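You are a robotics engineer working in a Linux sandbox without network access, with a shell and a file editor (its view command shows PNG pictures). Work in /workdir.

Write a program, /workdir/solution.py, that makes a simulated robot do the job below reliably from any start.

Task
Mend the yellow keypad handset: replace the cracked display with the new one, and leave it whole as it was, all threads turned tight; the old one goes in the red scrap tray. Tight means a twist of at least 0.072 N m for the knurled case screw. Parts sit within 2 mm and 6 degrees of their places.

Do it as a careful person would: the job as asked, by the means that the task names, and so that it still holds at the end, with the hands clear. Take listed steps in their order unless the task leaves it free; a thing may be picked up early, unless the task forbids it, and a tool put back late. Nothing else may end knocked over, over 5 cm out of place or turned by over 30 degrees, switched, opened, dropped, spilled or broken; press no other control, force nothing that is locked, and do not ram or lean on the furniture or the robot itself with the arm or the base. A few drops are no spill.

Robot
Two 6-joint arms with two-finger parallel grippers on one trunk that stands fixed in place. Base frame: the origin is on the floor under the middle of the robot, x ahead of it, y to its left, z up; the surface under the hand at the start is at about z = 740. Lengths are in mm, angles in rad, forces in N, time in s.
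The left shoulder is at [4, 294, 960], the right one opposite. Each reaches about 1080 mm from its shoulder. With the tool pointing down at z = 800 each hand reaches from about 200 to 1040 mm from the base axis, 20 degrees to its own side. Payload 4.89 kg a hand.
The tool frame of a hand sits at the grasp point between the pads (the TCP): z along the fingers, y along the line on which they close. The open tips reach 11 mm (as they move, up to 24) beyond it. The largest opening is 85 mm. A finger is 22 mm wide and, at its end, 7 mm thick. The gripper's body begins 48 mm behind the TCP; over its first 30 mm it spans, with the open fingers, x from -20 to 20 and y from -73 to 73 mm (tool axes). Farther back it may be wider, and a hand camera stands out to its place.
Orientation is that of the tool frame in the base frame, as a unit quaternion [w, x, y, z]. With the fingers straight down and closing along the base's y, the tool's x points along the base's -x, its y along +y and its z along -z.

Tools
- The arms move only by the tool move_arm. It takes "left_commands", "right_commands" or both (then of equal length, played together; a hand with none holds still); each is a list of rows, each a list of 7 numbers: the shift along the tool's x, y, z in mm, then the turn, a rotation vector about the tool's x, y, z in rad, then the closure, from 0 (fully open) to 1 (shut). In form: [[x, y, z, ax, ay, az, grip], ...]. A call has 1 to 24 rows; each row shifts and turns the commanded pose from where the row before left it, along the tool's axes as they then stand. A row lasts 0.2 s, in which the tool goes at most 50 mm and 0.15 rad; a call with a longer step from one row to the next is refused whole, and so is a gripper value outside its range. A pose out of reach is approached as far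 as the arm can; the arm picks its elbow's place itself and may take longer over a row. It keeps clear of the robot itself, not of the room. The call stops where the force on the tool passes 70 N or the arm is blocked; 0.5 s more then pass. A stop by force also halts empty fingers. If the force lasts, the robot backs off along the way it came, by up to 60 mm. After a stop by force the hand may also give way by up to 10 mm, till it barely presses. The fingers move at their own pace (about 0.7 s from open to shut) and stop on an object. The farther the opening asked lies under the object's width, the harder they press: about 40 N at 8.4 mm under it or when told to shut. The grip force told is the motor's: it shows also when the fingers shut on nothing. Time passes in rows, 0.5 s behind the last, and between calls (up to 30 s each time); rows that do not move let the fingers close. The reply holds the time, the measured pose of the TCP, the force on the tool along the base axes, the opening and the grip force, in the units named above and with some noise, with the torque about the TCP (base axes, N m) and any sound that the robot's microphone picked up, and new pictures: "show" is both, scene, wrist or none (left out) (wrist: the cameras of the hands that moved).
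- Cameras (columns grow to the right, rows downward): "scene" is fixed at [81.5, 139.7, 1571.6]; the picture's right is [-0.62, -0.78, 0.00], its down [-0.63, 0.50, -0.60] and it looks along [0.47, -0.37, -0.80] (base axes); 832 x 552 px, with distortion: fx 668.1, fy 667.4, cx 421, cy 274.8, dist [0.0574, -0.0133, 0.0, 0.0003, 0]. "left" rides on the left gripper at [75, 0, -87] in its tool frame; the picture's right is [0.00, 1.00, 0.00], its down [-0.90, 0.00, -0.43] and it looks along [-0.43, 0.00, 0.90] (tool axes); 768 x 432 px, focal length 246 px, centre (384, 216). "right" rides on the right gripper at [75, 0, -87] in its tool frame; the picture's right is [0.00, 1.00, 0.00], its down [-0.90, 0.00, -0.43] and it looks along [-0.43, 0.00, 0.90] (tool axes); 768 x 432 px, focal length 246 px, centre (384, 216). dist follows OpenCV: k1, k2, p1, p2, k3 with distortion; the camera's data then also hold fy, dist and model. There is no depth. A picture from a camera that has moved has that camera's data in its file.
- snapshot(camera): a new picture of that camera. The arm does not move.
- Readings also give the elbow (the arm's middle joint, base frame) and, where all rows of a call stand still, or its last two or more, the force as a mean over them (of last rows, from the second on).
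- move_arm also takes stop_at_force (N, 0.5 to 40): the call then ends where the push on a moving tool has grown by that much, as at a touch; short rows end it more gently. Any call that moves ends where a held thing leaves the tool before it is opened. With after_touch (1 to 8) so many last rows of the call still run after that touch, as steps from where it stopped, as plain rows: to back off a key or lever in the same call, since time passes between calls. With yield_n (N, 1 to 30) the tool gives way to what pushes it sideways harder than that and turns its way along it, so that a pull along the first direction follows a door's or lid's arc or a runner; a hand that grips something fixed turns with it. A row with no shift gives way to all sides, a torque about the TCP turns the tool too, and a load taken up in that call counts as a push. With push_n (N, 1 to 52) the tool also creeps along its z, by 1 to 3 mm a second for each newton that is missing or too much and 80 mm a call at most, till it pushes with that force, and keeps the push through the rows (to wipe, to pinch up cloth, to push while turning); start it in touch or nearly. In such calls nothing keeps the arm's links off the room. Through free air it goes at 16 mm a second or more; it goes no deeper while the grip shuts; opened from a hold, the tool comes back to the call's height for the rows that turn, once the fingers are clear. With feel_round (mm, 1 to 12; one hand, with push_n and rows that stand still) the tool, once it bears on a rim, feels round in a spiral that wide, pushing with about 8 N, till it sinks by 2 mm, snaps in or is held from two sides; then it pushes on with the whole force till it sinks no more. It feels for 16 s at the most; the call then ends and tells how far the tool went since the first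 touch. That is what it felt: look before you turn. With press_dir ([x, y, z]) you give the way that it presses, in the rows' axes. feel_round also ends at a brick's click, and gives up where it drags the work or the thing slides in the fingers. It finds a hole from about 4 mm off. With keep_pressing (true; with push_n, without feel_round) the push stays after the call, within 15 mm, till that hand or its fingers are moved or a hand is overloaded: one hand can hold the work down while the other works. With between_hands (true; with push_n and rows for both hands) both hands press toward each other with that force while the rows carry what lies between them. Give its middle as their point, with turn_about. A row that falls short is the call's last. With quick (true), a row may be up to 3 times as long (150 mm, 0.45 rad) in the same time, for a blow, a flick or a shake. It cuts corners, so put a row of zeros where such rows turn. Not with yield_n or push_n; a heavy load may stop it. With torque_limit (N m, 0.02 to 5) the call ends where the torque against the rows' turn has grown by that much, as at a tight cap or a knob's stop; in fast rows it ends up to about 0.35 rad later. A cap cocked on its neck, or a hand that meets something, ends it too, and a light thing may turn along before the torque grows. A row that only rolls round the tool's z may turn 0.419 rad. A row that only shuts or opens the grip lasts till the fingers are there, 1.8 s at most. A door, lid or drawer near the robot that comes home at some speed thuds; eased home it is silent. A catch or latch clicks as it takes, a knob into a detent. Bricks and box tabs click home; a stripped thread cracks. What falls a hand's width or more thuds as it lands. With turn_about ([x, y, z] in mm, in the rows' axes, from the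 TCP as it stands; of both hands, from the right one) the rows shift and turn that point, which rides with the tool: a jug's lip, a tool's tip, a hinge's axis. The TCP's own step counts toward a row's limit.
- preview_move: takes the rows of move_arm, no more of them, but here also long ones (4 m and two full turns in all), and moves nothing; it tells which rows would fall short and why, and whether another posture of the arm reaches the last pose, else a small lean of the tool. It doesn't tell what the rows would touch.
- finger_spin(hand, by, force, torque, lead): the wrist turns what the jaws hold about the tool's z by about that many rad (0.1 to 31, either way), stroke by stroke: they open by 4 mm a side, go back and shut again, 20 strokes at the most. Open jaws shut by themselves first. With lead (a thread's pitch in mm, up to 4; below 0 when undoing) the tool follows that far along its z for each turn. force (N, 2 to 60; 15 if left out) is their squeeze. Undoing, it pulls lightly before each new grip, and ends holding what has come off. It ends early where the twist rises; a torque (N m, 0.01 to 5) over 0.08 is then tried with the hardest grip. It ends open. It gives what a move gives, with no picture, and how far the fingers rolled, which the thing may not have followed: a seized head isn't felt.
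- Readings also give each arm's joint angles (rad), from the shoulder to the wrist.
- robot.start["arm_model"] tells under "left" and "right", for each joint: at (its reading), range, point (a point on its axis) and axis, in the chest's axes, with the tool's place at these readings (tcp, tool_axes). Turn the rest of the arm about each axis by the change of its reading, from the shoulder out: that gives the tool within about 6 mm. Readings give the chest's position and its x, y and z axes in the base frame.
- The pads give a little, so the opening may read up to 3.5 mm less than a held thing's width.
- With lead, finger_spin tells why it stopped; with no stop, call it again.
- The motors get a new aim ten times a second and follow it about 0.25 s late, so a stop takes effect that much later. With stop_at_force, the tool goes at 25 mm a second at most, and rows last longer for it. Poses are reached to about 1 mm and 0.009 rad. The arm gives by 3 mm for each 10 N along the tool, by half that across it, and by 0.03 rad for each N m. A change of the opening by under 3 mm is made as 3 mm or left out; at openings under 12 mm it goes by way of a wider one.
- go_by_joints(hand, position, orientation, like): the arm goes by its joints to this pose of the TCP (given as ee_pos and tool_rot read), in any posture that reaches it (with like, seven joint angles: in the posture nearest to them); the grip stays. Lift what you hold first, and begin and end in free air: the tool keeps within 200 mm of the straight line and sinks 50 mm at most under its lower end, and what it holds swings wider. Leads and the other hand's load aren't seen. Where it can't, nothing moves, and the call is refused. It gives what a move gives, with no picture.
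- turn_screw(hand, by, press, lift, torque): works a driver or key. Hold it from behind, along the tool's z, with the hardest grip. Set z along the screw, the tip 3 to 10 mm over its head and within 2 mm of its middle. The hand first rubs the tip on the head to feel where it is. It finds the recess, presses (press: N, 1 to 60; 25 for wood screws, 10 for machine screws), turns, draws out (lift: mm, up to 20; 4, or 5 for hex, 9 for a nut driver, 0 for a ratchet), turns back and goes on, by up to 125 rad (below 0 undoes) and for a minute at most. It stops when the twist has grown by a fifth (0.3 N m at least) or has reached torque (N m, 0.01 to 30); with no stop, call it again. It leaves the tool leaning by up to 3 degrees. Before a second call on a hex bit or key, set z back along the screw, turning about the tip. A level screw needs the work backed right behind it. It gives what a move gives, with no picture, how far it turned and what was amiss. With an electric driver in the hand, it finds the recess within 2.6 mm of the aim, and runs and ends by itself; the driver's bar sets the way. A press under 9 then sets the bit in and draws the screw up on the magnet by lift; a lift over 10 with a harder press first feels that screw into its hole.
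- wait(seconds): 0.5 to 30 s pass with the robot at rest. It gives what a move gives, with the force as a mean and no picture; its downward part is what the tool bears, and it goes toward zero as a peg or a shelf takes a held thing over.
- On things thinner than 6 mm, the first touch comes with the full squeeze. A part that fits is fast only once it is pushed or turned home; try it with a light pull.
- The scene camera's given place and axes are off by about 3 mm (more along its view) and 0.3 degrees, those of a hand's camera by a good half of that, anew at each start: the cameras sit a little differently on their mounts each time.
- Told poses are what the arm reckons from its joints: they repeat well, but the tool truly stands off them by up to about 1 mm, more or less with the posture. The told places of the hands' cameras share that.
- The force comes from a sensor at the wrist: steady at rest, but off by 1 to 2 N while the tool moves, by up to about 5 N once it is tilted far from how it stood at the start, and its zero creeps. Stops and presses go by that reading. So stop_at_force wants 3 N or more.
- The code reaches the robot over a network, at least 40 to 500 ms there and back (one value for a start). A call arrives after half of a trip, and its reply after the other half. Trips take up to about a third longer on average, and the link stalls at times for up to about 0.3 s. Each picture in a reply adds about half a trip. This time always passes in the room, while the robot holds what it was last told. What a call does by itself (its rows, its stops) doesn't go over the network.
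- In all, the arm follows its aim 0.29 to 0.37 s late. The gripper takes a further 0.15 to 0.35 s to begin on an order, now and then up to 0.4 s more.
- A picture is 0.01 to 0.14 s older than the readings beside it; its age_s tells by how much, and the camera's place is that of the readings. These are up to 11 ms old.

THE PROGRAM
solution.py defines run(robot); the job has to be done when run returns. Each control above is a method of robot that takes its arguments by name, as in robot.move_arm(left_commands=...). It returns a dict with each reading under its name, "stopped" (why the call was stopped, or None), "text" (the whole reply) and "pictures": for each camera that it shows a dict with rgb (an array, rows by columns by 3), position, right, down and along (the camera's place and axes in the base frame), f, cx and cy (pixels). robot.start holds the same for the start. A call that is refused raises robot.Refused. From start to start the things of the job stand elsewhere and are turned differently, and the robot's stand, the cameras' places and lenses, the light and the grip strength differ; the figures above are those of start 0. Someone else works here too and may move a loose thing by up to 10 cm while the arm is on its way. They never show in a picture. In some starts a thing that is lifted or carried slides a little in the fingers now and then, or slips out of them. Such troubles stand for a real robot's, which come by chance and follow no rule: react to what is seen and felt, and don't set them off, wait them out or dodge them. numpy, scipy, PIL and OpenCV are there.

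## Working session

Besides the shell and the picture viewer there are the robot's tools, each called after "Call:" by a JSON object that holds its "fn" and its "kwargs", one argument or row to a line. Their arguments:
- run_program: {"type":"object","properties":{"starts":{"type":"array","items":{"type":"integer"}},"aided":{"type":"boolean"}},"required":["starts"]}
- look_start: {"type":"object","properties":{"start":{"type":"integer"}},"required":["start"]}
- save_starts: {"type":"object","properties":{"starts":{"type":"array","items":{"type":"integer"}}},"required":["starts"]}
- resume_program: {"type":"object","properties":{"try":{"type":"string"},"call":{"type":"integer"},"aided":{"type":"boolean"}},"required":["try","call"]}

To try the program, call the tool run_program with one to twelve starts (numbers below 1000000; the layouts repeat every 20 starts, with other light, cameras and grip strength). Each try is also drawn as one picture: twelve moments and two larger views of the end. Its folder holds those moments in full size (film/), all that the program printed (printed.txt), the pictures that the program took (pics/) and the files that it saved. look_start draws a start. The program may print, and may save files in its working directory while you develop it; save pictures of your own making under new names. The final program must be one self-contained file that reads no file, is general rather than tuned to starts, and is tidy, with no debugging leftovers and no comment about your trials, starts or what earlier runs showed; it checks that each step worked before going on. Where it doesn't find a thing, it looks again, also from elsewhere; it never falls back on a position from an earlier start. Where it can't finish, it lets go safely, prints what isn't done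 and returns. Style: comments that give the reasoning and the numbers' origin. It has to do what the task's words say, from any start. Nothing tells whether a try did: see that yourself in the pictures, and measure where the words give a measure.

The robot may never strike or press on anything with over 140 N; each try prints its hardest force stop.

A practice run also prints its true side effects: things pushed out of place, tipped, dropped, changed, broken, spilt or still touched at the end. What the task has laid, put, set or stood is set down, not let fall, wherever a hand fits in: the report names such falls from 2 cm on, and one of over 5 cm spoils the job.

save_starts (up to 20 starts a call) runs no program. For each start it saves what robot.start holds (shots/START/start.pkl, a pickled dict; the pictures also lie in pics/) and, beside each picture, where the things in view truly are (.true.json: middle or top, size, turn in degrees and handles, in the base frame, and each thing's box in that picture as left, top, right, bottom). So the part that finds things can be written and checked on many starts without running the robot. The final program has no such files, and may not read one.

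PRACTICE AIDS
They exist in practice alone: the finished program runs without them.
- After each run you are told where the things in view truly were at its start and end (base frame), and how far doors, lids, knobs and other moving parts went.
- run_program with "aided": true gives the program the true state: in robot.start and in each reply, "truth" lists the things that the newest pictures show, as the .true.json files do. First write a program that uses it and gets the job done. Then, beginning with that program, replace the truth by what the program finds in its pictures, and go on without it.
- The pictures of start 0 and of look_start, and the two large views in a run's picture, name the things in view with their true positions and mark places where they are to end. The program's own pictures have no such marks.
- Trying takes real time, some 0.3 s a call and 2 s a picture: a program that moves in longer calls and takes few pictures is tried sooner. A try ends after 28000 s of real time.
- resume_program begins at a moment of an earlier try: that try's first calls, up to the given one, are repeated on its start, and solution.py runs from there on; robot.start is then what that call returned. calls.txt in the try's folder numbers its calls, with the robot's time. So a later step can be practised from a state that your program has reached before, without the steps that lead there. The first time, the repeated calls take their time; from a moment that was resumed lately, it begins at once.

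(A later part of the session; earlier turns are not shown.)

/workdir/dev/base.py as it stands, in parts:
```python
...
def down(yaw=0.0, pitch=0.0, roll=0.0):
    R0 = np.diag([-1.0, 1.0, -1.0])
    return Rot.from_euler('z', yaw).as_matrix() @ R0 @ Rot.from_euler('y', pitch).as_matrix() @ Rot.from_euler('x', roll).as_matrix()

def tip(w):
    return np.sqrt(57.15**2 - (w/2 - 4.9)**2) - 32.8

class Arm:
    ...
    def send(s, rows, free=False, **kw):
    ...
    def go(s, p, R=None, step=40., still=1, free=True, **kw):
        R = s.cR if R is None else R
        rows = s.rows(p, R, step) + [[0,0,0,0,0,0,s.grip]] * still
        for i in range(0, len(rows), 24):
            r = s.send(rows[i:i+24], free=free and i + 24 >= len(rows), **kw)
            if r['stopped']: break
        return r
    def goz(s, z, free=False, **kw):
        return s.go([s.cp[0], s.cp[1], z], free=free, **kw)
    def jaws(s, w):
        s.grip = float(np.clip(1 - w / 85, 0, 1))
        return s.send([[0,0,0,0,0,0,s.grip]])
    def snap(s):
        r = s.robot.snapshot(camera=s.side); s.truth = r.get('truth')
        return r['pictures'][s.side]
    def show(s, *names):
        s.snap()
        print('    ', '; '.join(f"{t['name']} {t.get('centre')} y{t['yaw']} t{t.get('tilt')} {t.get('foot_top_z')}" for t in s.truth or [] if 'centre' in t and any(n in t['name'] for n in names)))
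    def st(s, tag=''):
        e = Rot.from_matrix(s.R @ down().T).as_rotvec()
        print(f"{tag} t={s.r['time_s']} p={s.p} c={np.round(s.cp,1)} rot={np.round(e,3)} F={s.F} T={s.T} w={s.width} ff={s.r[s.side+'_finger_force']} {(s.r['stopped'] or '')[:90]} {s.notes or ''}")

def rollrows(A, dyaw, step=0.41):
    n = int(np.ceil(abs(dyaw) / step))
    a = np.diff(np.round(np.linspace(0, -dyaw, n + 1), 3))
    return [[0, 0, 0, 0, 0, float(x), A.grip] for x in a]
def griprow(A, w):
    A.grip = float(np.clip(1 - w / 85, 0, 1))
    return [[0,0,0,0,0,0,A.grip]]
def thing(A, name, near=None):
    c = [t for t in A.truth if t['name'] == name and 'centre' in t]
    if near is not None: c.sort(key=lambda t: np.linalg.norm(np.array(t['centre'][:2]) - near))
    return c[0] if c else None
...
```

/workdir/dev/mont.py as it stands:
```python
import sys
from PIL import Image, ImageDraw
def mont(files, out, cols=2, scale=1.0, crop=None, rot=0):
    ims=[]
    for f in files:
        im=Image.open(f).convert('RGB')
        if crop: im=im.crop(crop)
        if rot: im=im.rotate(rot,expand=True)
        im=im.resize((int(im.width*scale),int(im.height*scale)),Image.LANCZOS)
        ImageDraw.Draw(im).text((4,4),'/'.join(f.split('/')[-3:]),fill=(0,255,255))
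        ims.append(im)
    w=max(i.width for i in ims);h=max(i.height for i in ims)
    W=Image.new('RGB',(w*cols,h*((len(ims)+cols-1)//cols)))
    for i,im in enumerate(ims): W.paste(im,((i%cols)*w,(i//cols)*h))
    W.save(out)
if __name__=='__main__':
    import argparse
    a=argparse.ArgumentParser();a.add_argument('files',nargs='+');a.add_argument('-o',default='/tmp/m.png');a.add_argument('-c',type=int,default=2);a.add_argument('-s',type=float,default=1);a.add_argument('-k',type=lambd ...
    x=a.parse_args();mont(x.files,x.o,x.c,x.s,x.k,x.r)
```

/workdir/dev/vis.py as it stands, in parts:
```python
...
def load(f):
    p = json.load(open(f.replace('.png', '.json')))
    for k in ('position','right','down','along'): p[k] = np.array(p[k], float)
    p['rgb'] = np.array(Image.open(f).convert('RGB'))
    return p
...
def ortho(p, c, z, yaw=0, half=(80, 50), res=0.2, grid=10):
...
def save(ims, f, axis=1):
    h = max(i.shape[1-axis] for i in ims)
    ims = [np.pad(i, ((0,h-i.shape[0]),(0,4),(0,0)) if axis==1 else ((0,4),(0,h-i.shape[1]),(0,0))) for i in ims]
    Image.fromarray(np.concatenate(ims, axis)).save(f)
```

```bash
cd /workdir; ls runs; cat runs/008*/printed.txt | cut -c1-420
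```

```text
002_start0
003_start0
004_start0
005_start0
006_start0
007_start0
008_start0
over t=197.9 p=[ 529.5 -210.2  804.2] c=[ 529.8 -210.1  804.6] rot=[ 0.002 -0.002 -0.002] F=[ 0.6  0.1 -0.3] T=[0.   0.08 0.01] w=54.3 ff=0.2  
over t=199.0 p=[ 530.1 -210.1  795.2] c=[ 530.  -210.   795.1] rot=[ 0.002 -0.002  0.   ] F=[ 0.3 -0.2 -0.1] T=[0.03 0.03 0.01] w=54.3 ff=0.0  
touch t=201.6 p=[ 530.  -210.   781.9] c=[ 530.  -210.   781.9] rot=[ 0.002 -0.002  0.   ] F=[ 0.1 -0.3  0.6] T=[0.03 0.03 0.03] w=54.3 ff=0.0 stopped in row 9 (right hand): the force on the tool changed by as much as was asked; the  
     display retainer [535.0, -210.0, 765.0] y-90.0 t0 [762.0, 769.0]; keypad [507.0, -210.0, 771.0] y-90.0 t0 [767.0, 774.0]; earpiece capsule [582.0, -209.0, 769.0] y-90.0 t0 [767.0, 771.0]; cracked display [555.0, -210.0, 764.0] y-90.0 t0 [762.0, 766.0]; handset body [535.0, -210.0, 762.0] y-90.0 t0 [752.0, 772.0]
grip t=204.0 p=[ 530.2 -209.6  784.3] c=[ 530.  -210.   783.7] rot=[ 0.    -0.002  0.   ] F=[-0.21  0.7   0.62] T=[-0.06  0.02  0.02] w=50.1 ff=24.0  
lift t=205.6 p=[ 530.2 -209.6  785.1] c=[ 530.  -210.   785.7] rot=[ 0.002 -0.002  0.   ] F=[ 0.05  0.34 -0.85] T=[-0.01  0.04  0.01] w=50.1 ff=23.4  
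     display retainer [535.0, -210.0, 766.0] y-90.0 t0 [763.0, 770.0]; keypad [507.0, -210.0, 772.0] y-90.0 t0 [768.0, 775.0]; earpiece capsule [582.0, -209.0, 770.0] y-90.0 t0 [768.0, 772.0]; cracked display [555.0, -210.0, 764.0] y-90.0 t0 [762.0, 766.0]; handset body [535.0, -210.0, 762.0] y-90.0 t0 [752.0, 772.0]
lift t=207.5 p=[ 530.3 -209.5  787.9] c=[ 530.  -210.   788.7] rot=[ 0.002 -0.002  0.   ] F=[ 0.1  -0.19 -0.6 ] T=[0.02 0.05 0.  ] w=50.1 ff=23.3  
     display retainer [535.0, -210.0, 769.0] y-90.0 t0 [766.0, 772.0]; keypad [507.0, -210.0, 775.0] y-90.0 t0 [771.0, 778.0]; earpiece capsule [582.0, -209.0, 773.0] y-90.0 t0 [771.0, 775.0]; cracked display [555.0, -210.0, 764.0] y-90.0 t0 [762.0, 766.0]; handset body [535.0, -210.0, 762.0] y-90.0 t0 [752.0, 772.0]
     display retainer [535.0, -210.0, 785.0] y-90.0 t0 [781.0, 788.0]; keypad [507.0, -210.0, 790.0] y-90.0 t0 [787.0, 794.0]; earpiece capsule [582.0, -209.0, 789.0] y-90.0 t0 [787.0, 791.0]; cracked display [555.0, -210.0, 764.0] y-90.0 t0 [762.0, 766.0]; handset body [535.0, -210.0, 762.0] y-90.0 t0 [752.0, 772.0]
     display retainer [600.0, -41.0, 784.0] y-87.0 t0 [781.0, 788.0]; keypad [572.0, -42.0, 790.0] y-87.0 t0 [786.0, 794.0]; earpiece capsule [647.0, -38.0, 789.0] y-87.0 t0 [786.0, 791.0]; cracked display [555.0, -210.0, 764.0] y-90.0 t0 [762.0, 766.0]; handset body [535.0, -210.0, 762.0] y-90.0 t0 [752.0, 772.0]
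retainer down t=215.6 p=[595.2 -41.2 773.6] c=[595.5 -41.1 773.6] rot=[-0.002 -0.002  0.05 ] F=[-0.2  0.   0.7] T=[-0.01 -0.02  0.02] w=50.1 ff=23.1 stopped in row 4 (right hand): the force on the tool changed by as much as was asked; the  
     display retainer [600.0, -41.0, 755.0] y-87.0 t0 [752.0, 759.0]; keypad [572.0, -43.0, 761.0] y-87.0 t0 [757.0, 764.0]; earpiece capsule [647.0, -38.0, 759.0] y-87.0 t0 [757.0, 761.0]; cracked display [555.0, -210.0, 764.0] y-90.0 t0 [762.0, 766.0]; handset body [535.0, -210.0, 762.0] y-90.0 t0 [752.0, 772.0]
     display retainer [600.0, -41.0, 755.0] y-87.0 t0 [752.0, 758.0]; keypad [572.0, -43.0, 761.0] y-87.0 t0 [757.0, 764.0]; earpiece capsule [647.0, -38.0, 759.0] y-87.0 t0 [757.0, 761.0]; cracked display [555.0, -210.0, 764.0] y-90.0 t0 [762.0, 766.0]; handset body [535.0, -210.0, 762.0] y-90.0 t0 [752.0, 772.0]
view t=220.4 p=[ 565.1 -210.1  779.3] c=[ 565.2 -210.1  779.2] rot=[ 0.     0.441 -0.002] F=[0.3 0.4 0. ] T=[-0.08  0.    0.05] w=85.1 ff=0.2  
     display retainer [600.0, -41.0, 755.0] y-87.0 t0 [752.0, 758.0]; keypad [572.0, -43.0, 761.0] y-87.0 t0 [757.0, 764.0]; earpiece capsule [647.0, -38.0, 759.0] y-87.0 t0 [757.0, 761.0]; cracked display [555.0, -210.0, 764.0] y-90.0 t0 [762.0, 766.0]; handset body [535.0, -210.0, 762.0] y-90.0 t0 [752.0, 772.0]
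view t=222.4 p=[ 555.4 -210.8  788.2] c=[ 555.2 -210.4  788.1] rot=[ 0.004  0.002 -0.002] F=[ 0.7  0.1 -0.6] T=[-0.01  0.07  0.  ] w=85.1 ff=0.0  
     display retainer [600.0, -41.0, 755.0] y-87.0 t0 [752.0, 758.0]; keypad [572.0, -43.0, 761.0] y-87.0 t0 [757.0, 764.0]; cracked display [555.0, -210.0, 764.0] y-90.0 t0 [762.0, 766.0]; handset body [535.0, -210.0, 762.0] y-90.0 t0 [752.0, 772.0]
view t=226.1 p=[ 555.4 -210.1  787.9] c=[ 555.2 -210.   787.9] rot=[0.002 0.004 1.572] F=[ 0.5  0.2 -0.7] T=[-0.02  0.05  0.02] w=85.1 ff=0.0  
     display retainer [600.0, -41.0, 755.0] y-87.0 t0 [752.0, 758.0]; keypad [572.0, -43.0, 761.0] y-87.0 t0 [757.0, 764.0]; cracked display [555.0, -210.0, 764.0] y-90.0 t0 [762.0, 766.0]; handset body [535.0, -210.0, 762.0] y-90.0 t0 [752.0, 772.0]
touch t=232.6 p=[ 555.3 -209.5  783.8] c=[ 555.  -209.9  783.8] rot=[0.    0.    0.002] F=[0.4 0.7 0.8] T=[ 0.05 -0.01  0.02] w=50.4 ff=0.7 stopped in row 6 (right hand): the force on the tool changed by as much as was asked; the  
     display retainer [600.0, -41.0, 755.0] y-87.0 t0 [752.0, 758.0]; keypad [572.0, -43.0, 761.0] y-87.0 t0 [757.0, 764.0]; earpiece capsule [647.0, -38.0, 759.0] y-87.0 t0 [757.0, 761.0]; cracked display [555.0, -210.0, 764.0] y-90.0 t1 [762.0, 766.0]; handset body [535.0, -210.0, 762.0] y-90.0 t1 [752.0, 772.0]
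grip t=235.1 p=[ 555.3 -209.6  785.5] c=[ 555.  -209.9  785.3] rot=[0.    0.    0.002] F=[ 0.1  -0.27  0.8 ] T=[-0.04  0.04  0.01] w=44.0 ff=31.3  
lift t=236.7 p=[ 555.3 -209.6  786.7] c=[ 555.  -209.9  787.3] rot=[0.    0.    0.002] F=[ 0.2  -0.18 -0.45] T=[ 0.01 -0.03  0.01] w=44.0 ff=31.0  
     display retainer [600.0, -41.0, 755.0] y-87.0 t0 [752.0, 758.0]; keypad [572.0, -43.0, 761.0] y-87.0 t0 [757.0, 764.0]; earpiece capsule [647.0, -38.0, 759.0] y-87.0 t0 [757.0, 761.0]; cracked display [555.0, -210.0, 765.0] y-90.0 t0 [763.0, 767.0]; handset body [535.0, -210.0, 762.0] y-90.0 t0 [752.0, 772.0]
lift t=238.4 p=[ 555.2 -209.8  788.6] c=[ 555.  -209.9  789.3] rot=[0.    0.    0.002] F=[-0.13  0.09 -0.41] T=[ 0.03 -0.07  0.  ] w=44.0 ff=31.6  
     display retainer [600.0, -41.0, 755.0] y-87.0 t0 [752.0, 758.0]; keypad [572.0, -43.0, 761.0] y-87.0 t0 [757.0, 764.0]; earpiece capsule [647.0, -38.0, 759.0] y-87.0 t0 [757.0, 761.0]; cracked display [555.0, -210.0, 767.0] y-90.0 t0 [765.0, 769.0]; handset body [535.0, -210.0, 762.0] y-90.0 t0 [752.0, 772.0]
lift t=240.1 p=[ 555.1 -209.6  791.4] c=[ 555.  -209.9  791.3] rot=[0.    0.    0.002] F=[-0.02 -0.24 -0.87] T=[0.01 0.   0.  ] w=44.0 ff=31.1  
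     display retainer [600.0, -41.0, 755.0] y-87.0 t0 [752.0, 758.0]; keypad [572.0, -43.0, 761.0] y-87.0 t0 [757.0, 764.0]; earpiece capsule [647.0, -38.0, 759.0] y-87.0 t0 [757.0, 761.0]; cracked display [555.0, -210.0, 770.0] y-90.0 t0 [768.0, 772.0]; handset body [535.0, -210.0, 762.0] y-90.0 t0 [752.0, 772.0]
     display retainer [600.0, -41.0, 755.0] y-87.0 t0 [752.0, 758.0]; keypad [572.0, -43.0, 761.0] y-87.0 t0 [757.0, 764.0]; earpiece capsule [647.0, -38.0, 759.0] y-87.0 t0 [757.0, 761.0]; cracked display [554.0, -210.0, 784.0] y-90.0 t0 [781.0, 786.0]; handset body [535.0, -210.0, 762.0] y-90.0 t0 [752.0, 772.0]
tray t=248.1 p=[ 574.8 -389.7  767.5] c=[ 575.  -390.3  767.5] rot=[0.    0.    0.002] F=[ 0.4 -0.2  0.6] T=[0.06 0.05 0.01] w=44.0 ff=31.0 stopped in row 7 (right hand): the force on the tool changed by as much as was asked; the  
     display retainer [600.0, -41.0, 755.0] y-87.0 t0 [752.0, 758.0]; keypad [572.0, -43.0, 761.0] y-87.0 t0 [757.0, 764.0]; cracked display [574.0, -391.0, 746.0] y-90.0 t0 [744.0, 748.0]; handset body [535.0, -210.0, 762.0] y-90.0 t0 [752.0, 772.0]
view t=253.0 p=[ 564.9 -209.3  778.8] c=[ 565.1 -209.6  779. ] rot=[-0.002  0.448  0.   ] F=[ 0.4 -0.5  0.3] T=[ 0.02 -0.01  0.01] w=85.1 ff=0.1  
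     display retainer [600.0, -41.0, 755.0] y-87.0 t0 [752.0, 758.0]; keypad [572.0, -43.0, 761.0] y-87.0 t0 [757.0, 764.0]; earpiece capsule [647.0, -38.0, 759.0] y-87.0 t0 [757.0, 761.0]; cracked display [574.0, -391.0, 746.0] y-90.0 t0 [744.0, 748.0]; handset body [535.0, -210.0, 762.0] y-90.0 t0 [752.0, 772.0]
view t=254.9 p=[ 555.5 -210.2  788.2] c=[ 555.3 -210.1  788.1] rot=[ 0.002 -0.004 -0.002] F=[ 0.5 -0.3  0.3] T=[0.05 0.07 0.01] w=85.1 ff=0.0  
     display retainer [600.0, -41.0, 755.0] y-87.0 t0 [752.0, 758.0]; keypad [572.0, -43.0, 761.0] y-87.0 t0 [757.0, 764.0]; cracked display [574.0, -391.0, 746.0] y-90.0 t0 [744.0, 748.0]; handset body [535.0, -210.0, 762.0] y-90.0 t0 [752.0, 772.0]
view t=258.5 p=[ 555.1 -209.7  787.8] c=[ 555.1 -209.9  787.9] rot=[ 0.002 -0.004  1.568] F=[ 0.2  0.  -0.4] T=[0.   0.03 0.  ] w=85.1 ff=0.0  
     display retainer [600.0, -41.0, 755.0] y-87.0 t0 [752.0, 758.0]; keypad [572.0, -43.0, 761.0] y-87.0 t0 [757.0, 764.0]; cracked display [574.0, -391.0, 746.0] y-90.0 t0 [744.0, 748.0]; handset body [535.0, -210.0, 762.0] y-90.0 t0 [752.0, 772.0]
```

```bash
cd /workdir/dev; ls ../runs/008_start0/pics/*_right.png | xargs -n1 basename | tr '\n' ' '; python3 -c "
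from vis import *
import glob
F=sorted(glob.glob('../runs/008_start0/pics/*_right.png'))
save([ortho(load(f),(535,-210),762,0,(80,40),0.17) for f in F[-3:]+[F[-11]]],'/tmp/b.png')
"; python3 mont.py $(ls ../runs/008_start0/pics/*_right.png | tail -18 | sed -n '1p;4p;6p;7p;11p;14p;15p;18p') -o /tmp/a.png
```

```text
123_right.png 127_right.png 132_right.png 134_right.png 136_right.png 138_right.png 141_right.png 145_right.png 147_right.png 149_right.png 151_right.png 156_right.png 160_right.png 162_right.png 164_right.png 167_right.png 173_right.png 175_right.png 178_right.png 180_right.png 
```

View /tmp/a.png

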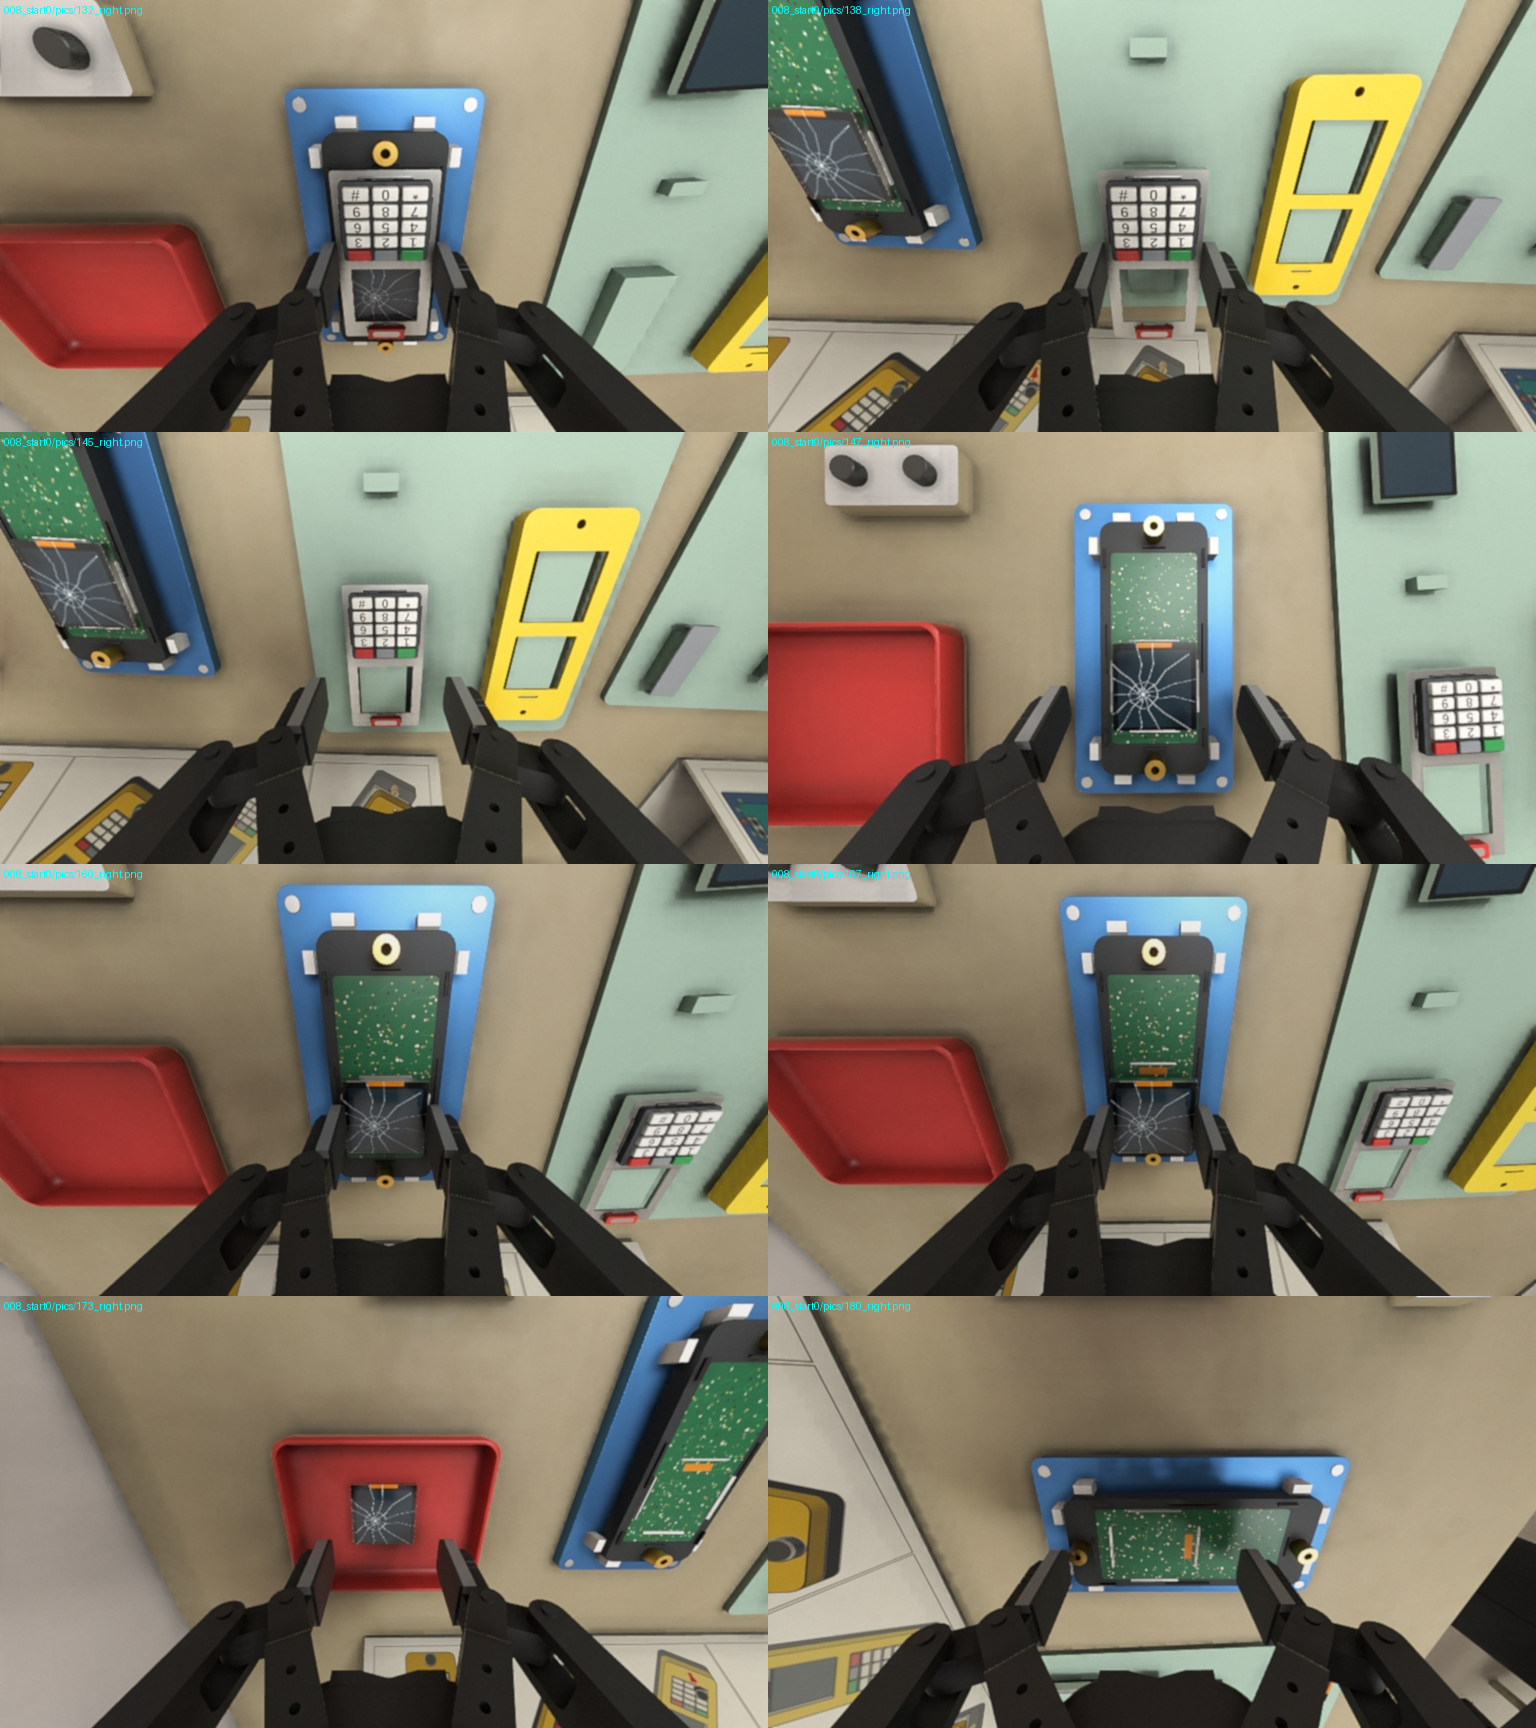

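View /tmp/b.png

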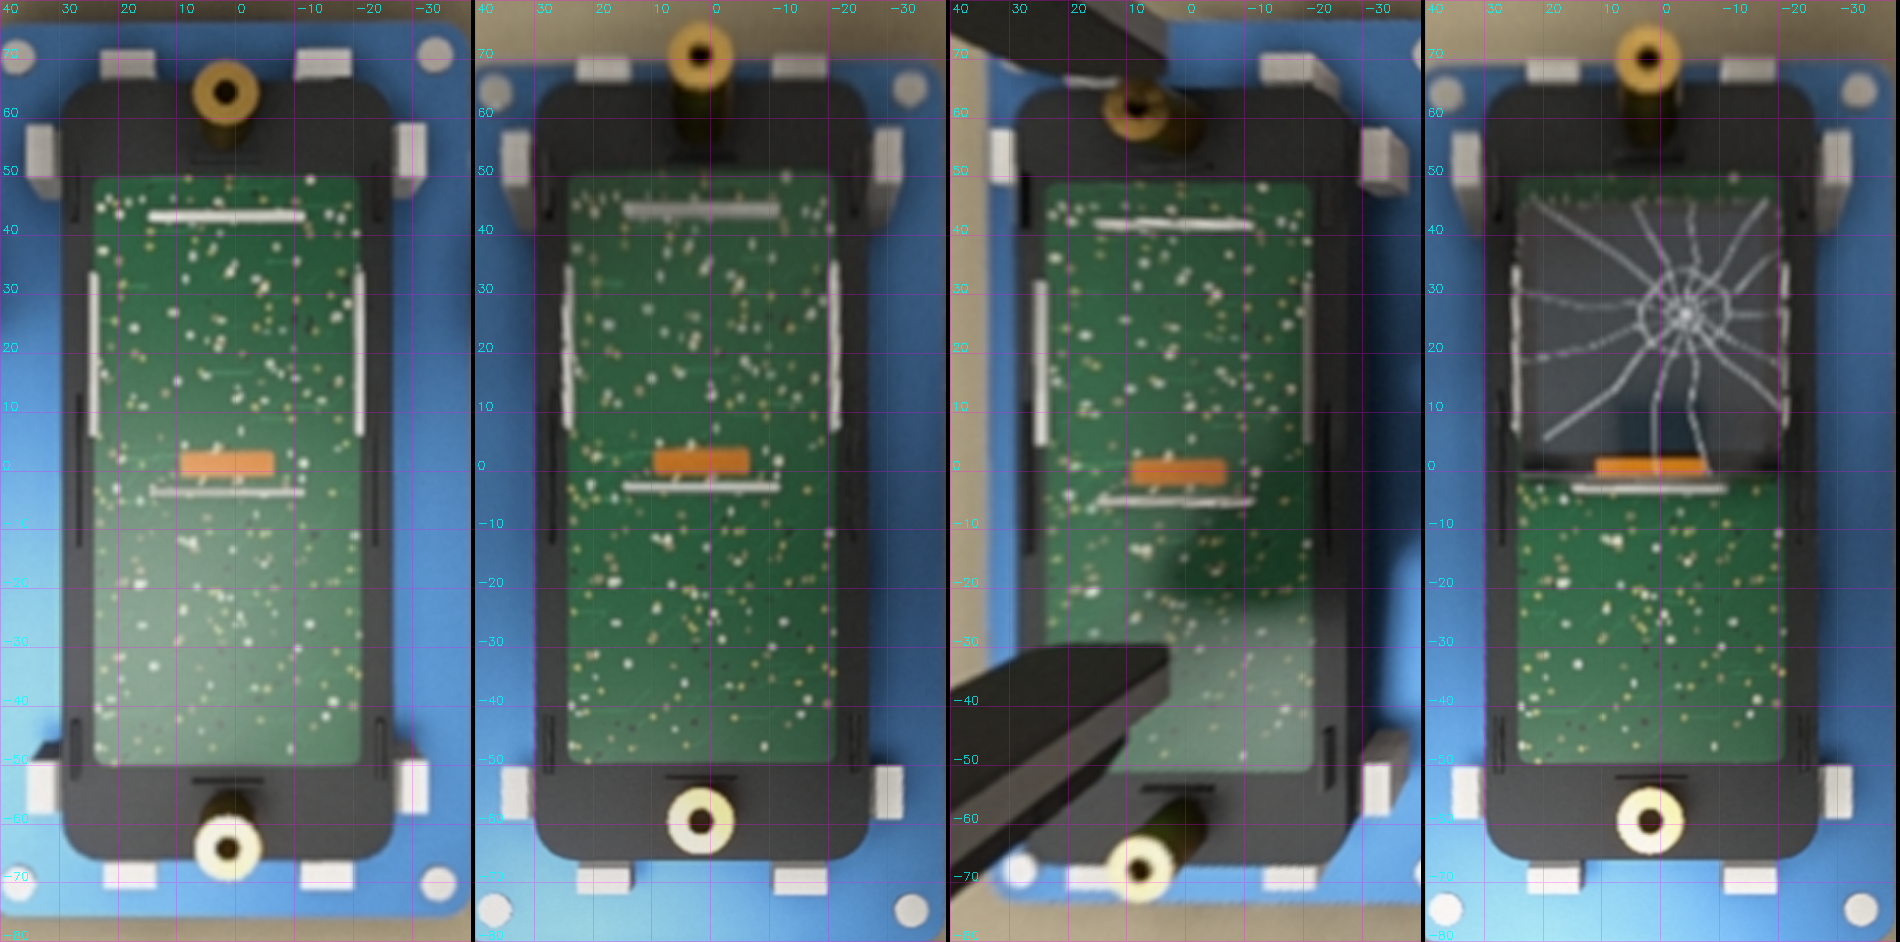

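```bash
cd /workdir; cat > dev/e8.py <<'EOF'
def q7(A): return A.r['right_joint angles'][6]
def spin(A, d, step=0.418):
    return rollrows(A, -d, step)
def run(robot):
    L, A = Arm(robot, 'left'), Arm(robot, 'right')
    A.truth = robot.start['truth']
    H = np.array(thing(A, 'yellow front cover')['centre'][:2]); hx, hy = H
    nd = thing(A, 'new display'); bd = thing(A, 'spares board')
    ba = np.radians(bd['yaw'] + 90)
    def brd(u, v): return np.array(bd['centre'][:2]) + np.array([np.cos(ba)*u - np.sin(ba)*v, np.sin(ba)*u + np.cos(ba)*v])
    N = ('retainer', 'keypad', 'ear', 'body', 'display', 'case screw', 'cover')
    L.go([450, 300, 1060], down())
    A.go([hx - 30, hy + 60, 960], down()); A.snap()
    A.go([hx, hy, 830], down()); A.snap()
    for yaw in (1.57, -1.57):
        A.go([hx, hy, 805], down(A_y(A))); A.send(rollrows(A, yaw - A_y(A)) + griprow(A, 85)); A.snap()
    A.send(rollrows(A, -A_y(A)))
    for sx in (hx - 61, hx + 61):
        A.grip = 1 - 22/85
        A.go([sx, hy, 815], down())
        A.send(spin(A, 2.9 - q7(A)))
        z0 = 775.0 + tip(14)
        A.go([sx, hy, z0], step=15); A.st('at screw'); A.snap()
        for i in range(7):
            A.send(griprow(A, 0) + spin(A, -5.8) + griprow(A, 0)*2); A.st('stroke %d' % i)
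            z = A.cp[2]
            if i == 5 and sx < hx:
                A.goz(z + 3, step=2, still=3); A.st(' pull'); A.show('case screw', 'cover')
                A.goz(z, step=2, still=0)
            if i < 6:
                g = griprow(A, 22)
                A.send(g + ([[0, 0, -1.2, 0, 0, 0, A.grip]] if i % 2 == 0 else []) + spin(A, 5.8))
        A.jaws(24); A.show('case screw'); A.goz(815, still=0); A.send(rollrows(A, -A_y(A))); A.show('case screw')
    A.grip = 1 - 70/85
    A.go([hx, hy, 815], down()); A.show(*N)
    A.go([hx, hy, 765 + tip(58)], step=15, still=3); A.st('at cover')
    A.jaws(51); A.st('grip'); A.snap(); cov = A.p.copy()
    z = A.cp[2]
    A.goz(z + 4, step=2, still=3); A.st('lift'); A.show(*N)
    if thing(A, 'cracked display')['centre'][2] > 765: 
        A.goz(z, step=2); A.jaws(70); A.goz(830); return
    A.goz(z + 18, step=5); A.show(*N)
    A.go([*brd(54, 50), z + 18], down(ba), step=25); A.snap()
    A.goz(z - 9, step=8, still=0)
    A.goz(z - 18, step=2, stop_at_force=3); A.st('cover down'); covp = A.p.copy()
    A.jaws(70); A.goz(810); A.show('cover', 'case screw')
    # retainer
    A.grip = 1 - 60/85
    A.go([hx, hy, 805], down()); A.show(*N)
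    A.go([hx - 5, hy, 763.2 + tip(50)], step=10); A.jaws(43); A.st('grip ret'); A.snap(); ret = A.p.copy(); z = A.cp[2]
    A.goz(z + 14, step=4); A.show(*N)
    A.go([*brd(69, -48), z + 14], down(ba), step=20); A.snap()
    A.goz(z - 6, step=8, still=0)
    A.goz(z - 20, step=2, stop_at_force=3); A.st('retainer down'); retp = A.p.copy()
    A.jaws(60); A.goz(800); A.show(*N)
    # old display
    A.grip = 1 - 54/85
    A.go([hx + 20, hy, 800], down()); A.snap()
    A.go([hx + 20, hy, 763.7 + tip(44)], step=10); A.jaws(36); A.st('grip disp'); A.snap(); dis = A.p.copy(); z = A.cp[2]
    A.goz(z + 8, step=4); A.show('cracked', 'body')
    A.go([hx + 40, hy - 180, z + 8], step=25); A.snap(); A.goz(772, step=8, still=0)
    A.goz(760, step=2, stop_at_force=3); A.st('tray'); A.jaws(54); A.goz(805); A.show('cracked')
    nd = thing(A, 'new display') or nd
    a = np.radians(nd['yaw'] + 90)
    A.go([*nd['centre'][:2], 805], down(a)); A.show('new disp')
    A.go([*nd['centre'][:2], 753.7 + tip(44)], step=10); A.jaws(36); A.st('grip new'); A.show('new disp'); z2 = A.cp[2]
    A.goz(z + 12, step=8); A.snap()
    A.go([dis[0], dis[1], z + 12], down(), step=25); A.snap()
    A.go([dis[0], dis[1], z + 4]); A.st('above'); A.show('new disp', 'body')
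    A.goz(z - 4, step=1, stop_at_force=3); A.st('seat %.1f' % dis[2]); A.show('new disp', 'body')
    A.goz(A.cp[2] - 1.5, still=3); A.st('press'); A.show('new disp', 'body')
    A.jaws(54); A.goz(800); A.show('new disp', 'body')
    # retainer back
    A.grip = 1 - 60/85
    A.go([retp[0], retp[1], 800], down(ba)); A.snap()
    A.go(retp + [0, 0, 0.3], step=10); A.jaws(43); A.st('grip ret'); A.snap()
    A.goz(ret[2] + 14, step=8)
    A.go([ret[0], ret[1], ret[2] + 14], down(), step=20); A.snap()
    A.go([ret[0], ret[1], ret[2] + 4], step=5); A.st('above'); A.show(*N)
    A.goz(ret[2] - 4, step=1, stop_at_force=3); A.st('seat %.1f' % ret[2]); A.show(*N)
    A.goz(A.cp[2] - 1.5, still=3); A.st('press')
    A.jaws(60); A.goz(805); A.show(*N)
    A.grip = 1 - 70/85
    A.go([covp[0], covp[1], 805], down(ba)); A.snap()
    A.go(covp + [0, 0, 0.3], step=10); A.jaws(51); A.st('grip cover'); A.snap()
    A.goz(cov[2] + 18, step=8)
    A.go([cov[0], cov[1], cov[2] + 18], down(), step=20); A.snap()
    A.go([cov[0], cov[1], cov[2] + 6], step=5); A.st('above'); A.show(*N)
    A.goz(cov[2] - 4, step=1, stop_at_force=3); A.st('seat %.1f' % cov[2]); A.show(*N)
    A.goz(A.cp[2] - 1.5, still=3); A.st('press')
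    A.jaws(70); A.goz(812); A.show(*N)
    for sx in (hx - 61, hx + 61):
        A.grip = 1 - 24/85
        A.go([sx, hy, 815], down()); A.show('case screw')
        s = thing(A, 'knurled case screw', (sx, hy))
        if s['tilt'] > 20 or abs(s['centre'][1] - hy) > 3: return
        A.send(spin(A, -2.9 - q7(A)))
        z0 = 779.0 + tip(14)
        A.go([sx, hy, z0], step=15); A.st('at screw'); A.snap()
        done = False
        for i in range(9):
            z = z0 - min(i, 6) * 0.6
            g = griprow(A, 0)
            A.send(g + [[0, 0, 1.3, 0, 0, 0, A.grip]] + griprow(A, 0) * 2); A.st(' pressed')
            if i < 4:
                A.send(spin(A, 5.8) + griprow(A, 0) * 2); A.st('stroke %d' % i)
            else:
                r = A.send(spin(A, 5.8, 0.25), torque_limit=0.04); A.st('stroke %d q7=%.3f' % (i, q7(A)))
                if r['stopped']:
                    A.show('case screw', 'body')
                    for k in range(14):
                        if q7(A) > 2.95: break
                        A.send(spin(A, 0.04) + griprow(A, 0)); A.st('  nip q7=%.3f' % q7(A))
                        if A.T[2] > 0.13: done = True; break
            A.show('case screw', 'cover')
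            if done: break
            g = griprow(A, 22)
            A.send(g + [[0, 0, round(A.cp[2] - (z - 0.6), 1), 0, 0, 0, A.grip]] + spin(A, -2.9 - q7(A)))
        A.jaws(24); A.st('open'); A.goz(815, still=0); A.send(rollrows(A, -A_y(A))); A.show(*N)
def A_y(A):
    return float(np.arctan2(-A.cR[1, 0], -A.cR[0, 0]))
EOF
cat dev/base.py dev/e8.py > solution.py
```

```text
(no output)
```

Call:
{"fn": "run_program", "kwargs": {
  "starts": [1],
  "aided": true
}}

```text
start 1: the program ran to its end; ended at 405 s after 260 calls; force stops 0; side effects: none; picture: runs/009_start1/film.png
truly, at the start (base frame, mm): new display middle [600.0, -132.0, 754.0], turned -94.0 degrees; display retainer middle [735.0, -260.0, 765.0], turned -90.0 degrees; keypad middle [707.0, -260.0, 771.0], turned -90.0 degrees; yellow front cover middle [735.0, -260.0, 768.0], turned -90.0 degrees; knurled case screw middle [674.0, -260.0, 774.0], turned -90.0 degrees; knurled case screw middle [796.0, -260.0, 774.0], turned -90.0 degrees; cracked display middle [755.0, -260.0, 764.0], turned -90.0 degrees; red scrap tray top [775.0, -440.0, 744.0], turned -90.0 degrees; processor shield middle [615.0, 109.0, 754.0], turned -90.0 degrees; zoom camera middle [670.0, 109.0, 754.0], turned -90.0 degrees; vibration motor middle [615.0, 161.0, 755.0], turned -90.0 degrees; wide camera middle [670.0, 161.0, 754.0], turned -90.0 degrees; screw block middle [635.0, -410.0, 746.0], turned -90.0 degrees; charging port module middle [615.0, 213.0, 755.0], turned -90.0 degrees; lens ring middle [725.0, 161.0, 754.0], turned -90.0 degrees; spares board middle [704.0, -79.0, 749.0], turned -94.0 degrees
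truly, at the end (base frame, mm): new display middle [755.0, -260.0, 764.0], turned -91.0 degrees; display retainer middle [735.0, -260.0, 765.0], turned -90.0 degrees; keypad middle [707.0, -260.0, 771.0], turned -90.0 degrees; earpiece capsule middle [782.0, -260.0, 769.0], turned -90.0 degrees; yellow front cover middle [735.0, -260.0, 768.0], turned -91.0 degrees; knurled case screw middle [674.0, -260.0, 774.0], turned 55.0 degrees; knurled case screw middle [841.0, -264.0, 747.0], turned 101.0 degrees; cracked display middle [774.0, -440.0, 746.0], turned -90.0 degrees; red scrap tray top [775.0, -440.0, 744.0], turned -90.0 degrees; handset body middle [735.0, -260.0, 762.0], turned -90.0 degrees; repair leaflet middle [972.0, -263.0, 873.0], turned -91.0 degrees; red scrap tray middle [775.0, -440.0, 751.0], turned -90.0 degrees; spares board middle [704.0, -79.0, 749.0], turned -94.0 degrees; screw block middle [635.0, -410.0, 746.0], turned -90.0 degrees; speaker module middle [615.0, 265.0, 755.0], turned -90.0 degrees; charging port module middle [615.0, 213.0, 755.0], turned -90.0 degrees
1 -0.03  0.11] w=13.6 ff=40.7  
  nip q7=-2.651 t=387.6 p=[ 673.5 -259.3  799.7] c=[ 673.6 -259.7  799.7] rot=[0.003 0.003 2.696] F=[0.5 0.1 0.3] T=[-0.02  0.04  0.11] w=13.6 ff=40.3  
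  nip q7=-2.615 t=388.8 p=[ 673.5 -259.3  799.7] c=[ 673.6 -259.7  799.7] rot=[0.003 0.003 2.659] F=[ 0.4 -0.2  0.2] T=[0.02 0.04 0.13] w=13.6 ff=40.8  
  nip q7=-2.571 t=389.9 p=[ 673.5 -259.3  799.7] c=[ 673.6 -259.7  799.7] rot=[0.003 0.    2.615] F=[0.5 0.3 0.2] T=[-0.05  0.08  0.11] w=13.6 ff=40.3  
  nip q7=-2.534 t=391.0 p=[ 673.5 -259.2  799.7] c=[ 673.6 -259.7  799.7] rot=[0.003 0.003 2.578] F=[ 0.8  0.2 -0.1] T=[-0.03  0.04  0.11] w=13.6 ff=40.8  
  nip q7=-2.492 t=392.1 p=[ 673.5 -259.2  799.7] c=[ 673.6 -259.7  799.7] rot=[0.003 0.003 2.534] F=[0.6 0.2 0. ] T=[-0.04  0.08  0.1 ] w=13.6 ff=40.9  
  nip q7=-2.452 t=393.2 p=[ 673.5 -259.2  799.7] c=[ 673.6 -259.7  799.7] rot=[0.003 0.003 2.496] F=[ 0.3  0.4 -0.1] T=[-0.03  0.03  0.1 ] w=13.6 ff=40.5  
  nip q7=-2.409 t=394.3 p=[ 673.5 -259.2  799.7] c=[ 673.6 -259.7  799.7] rot=[0.003 0.    2.452] F=[0.4 0.4 0.3] T=[-0.06  0.07  0.09] w=13.6 ff=40.3  
  nip q7=-2.375 t=395.4 p=[ 673.5 -259.1  799.7] c=[ 673.6 -259.7  799.7] rot=[0.003 0.    2.42 ] F=[-0.7  0.7  1.8] T=[-0.11  0.05  0.1 ] w=13.6 ff=40.8  
  nip q7=-2.334 t=396.5 p=[ 673.5 -259.1  799.7] c=[ 673.6 -259.7  799.7] rot=[0.003 0.    2.377] F=[ 0.5  0.7 -0.3] T=[-0.08  0.08  0.11] w=13.3 ff=40.4  
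     yellow front cover [735.0, -260.0, 768.0] y-91.0 t0 [762.0, 773.0]; knurled case screw [674.0, -260.0, 774.0] y55.0 t0 [768.0, 781.0]; knurled case screw [841.0, -264.0, 747.0] y101.0 t180 [740.0, 753.0]
open t=399.6 p=[ 673.3 -258.9  798.5] c=[ 673.6 -259.7  799.1] rot=[0.003 0.    2.935] F=[0.57 0.41 0.18] T=[-0.08  0.06  0.  ] w=22.4 ff=0.0  
     new display [755.0, -260.0, 764.0] y-91.0 t0 [762.0, 766.0]; display retainer [735.0, -260.0, 765.0] y-90.0 t0 [762.0, 768.0]; keypad [707.0, -260.0, 771.0] y-90.0 t0 [767.0, 774.0]; earpiece capsule [782.0, -260.0, 769.0] y-90.0 t0 [767.0, 771.0]; yellow front cover [735.0, -260.0, 768.0] y-91.0 t0 [762.0, 773.0]; knurled case screw [674.0, -260.0, 774.0] y55.0 t0 [768.0, 781.0]; knurled case screw [841.0, -264.0, 747.0] y101.0 t180 [740.0, 753.0]; cracked display [774.0, -440.0, 746.0] y-90.0 t0 [744.0, 748.0]; handset body [735.0, -260.0, 762.0] y-90.0 t0 [752.0, 772.0]
     knurled case screw [674.0, -260.0, 774.0] y55.0 t0 [768.0, 781.0]; knurled case screw [841.0, -264.0, 747.0] y101.0 t180 [740.0, 753.0]
```

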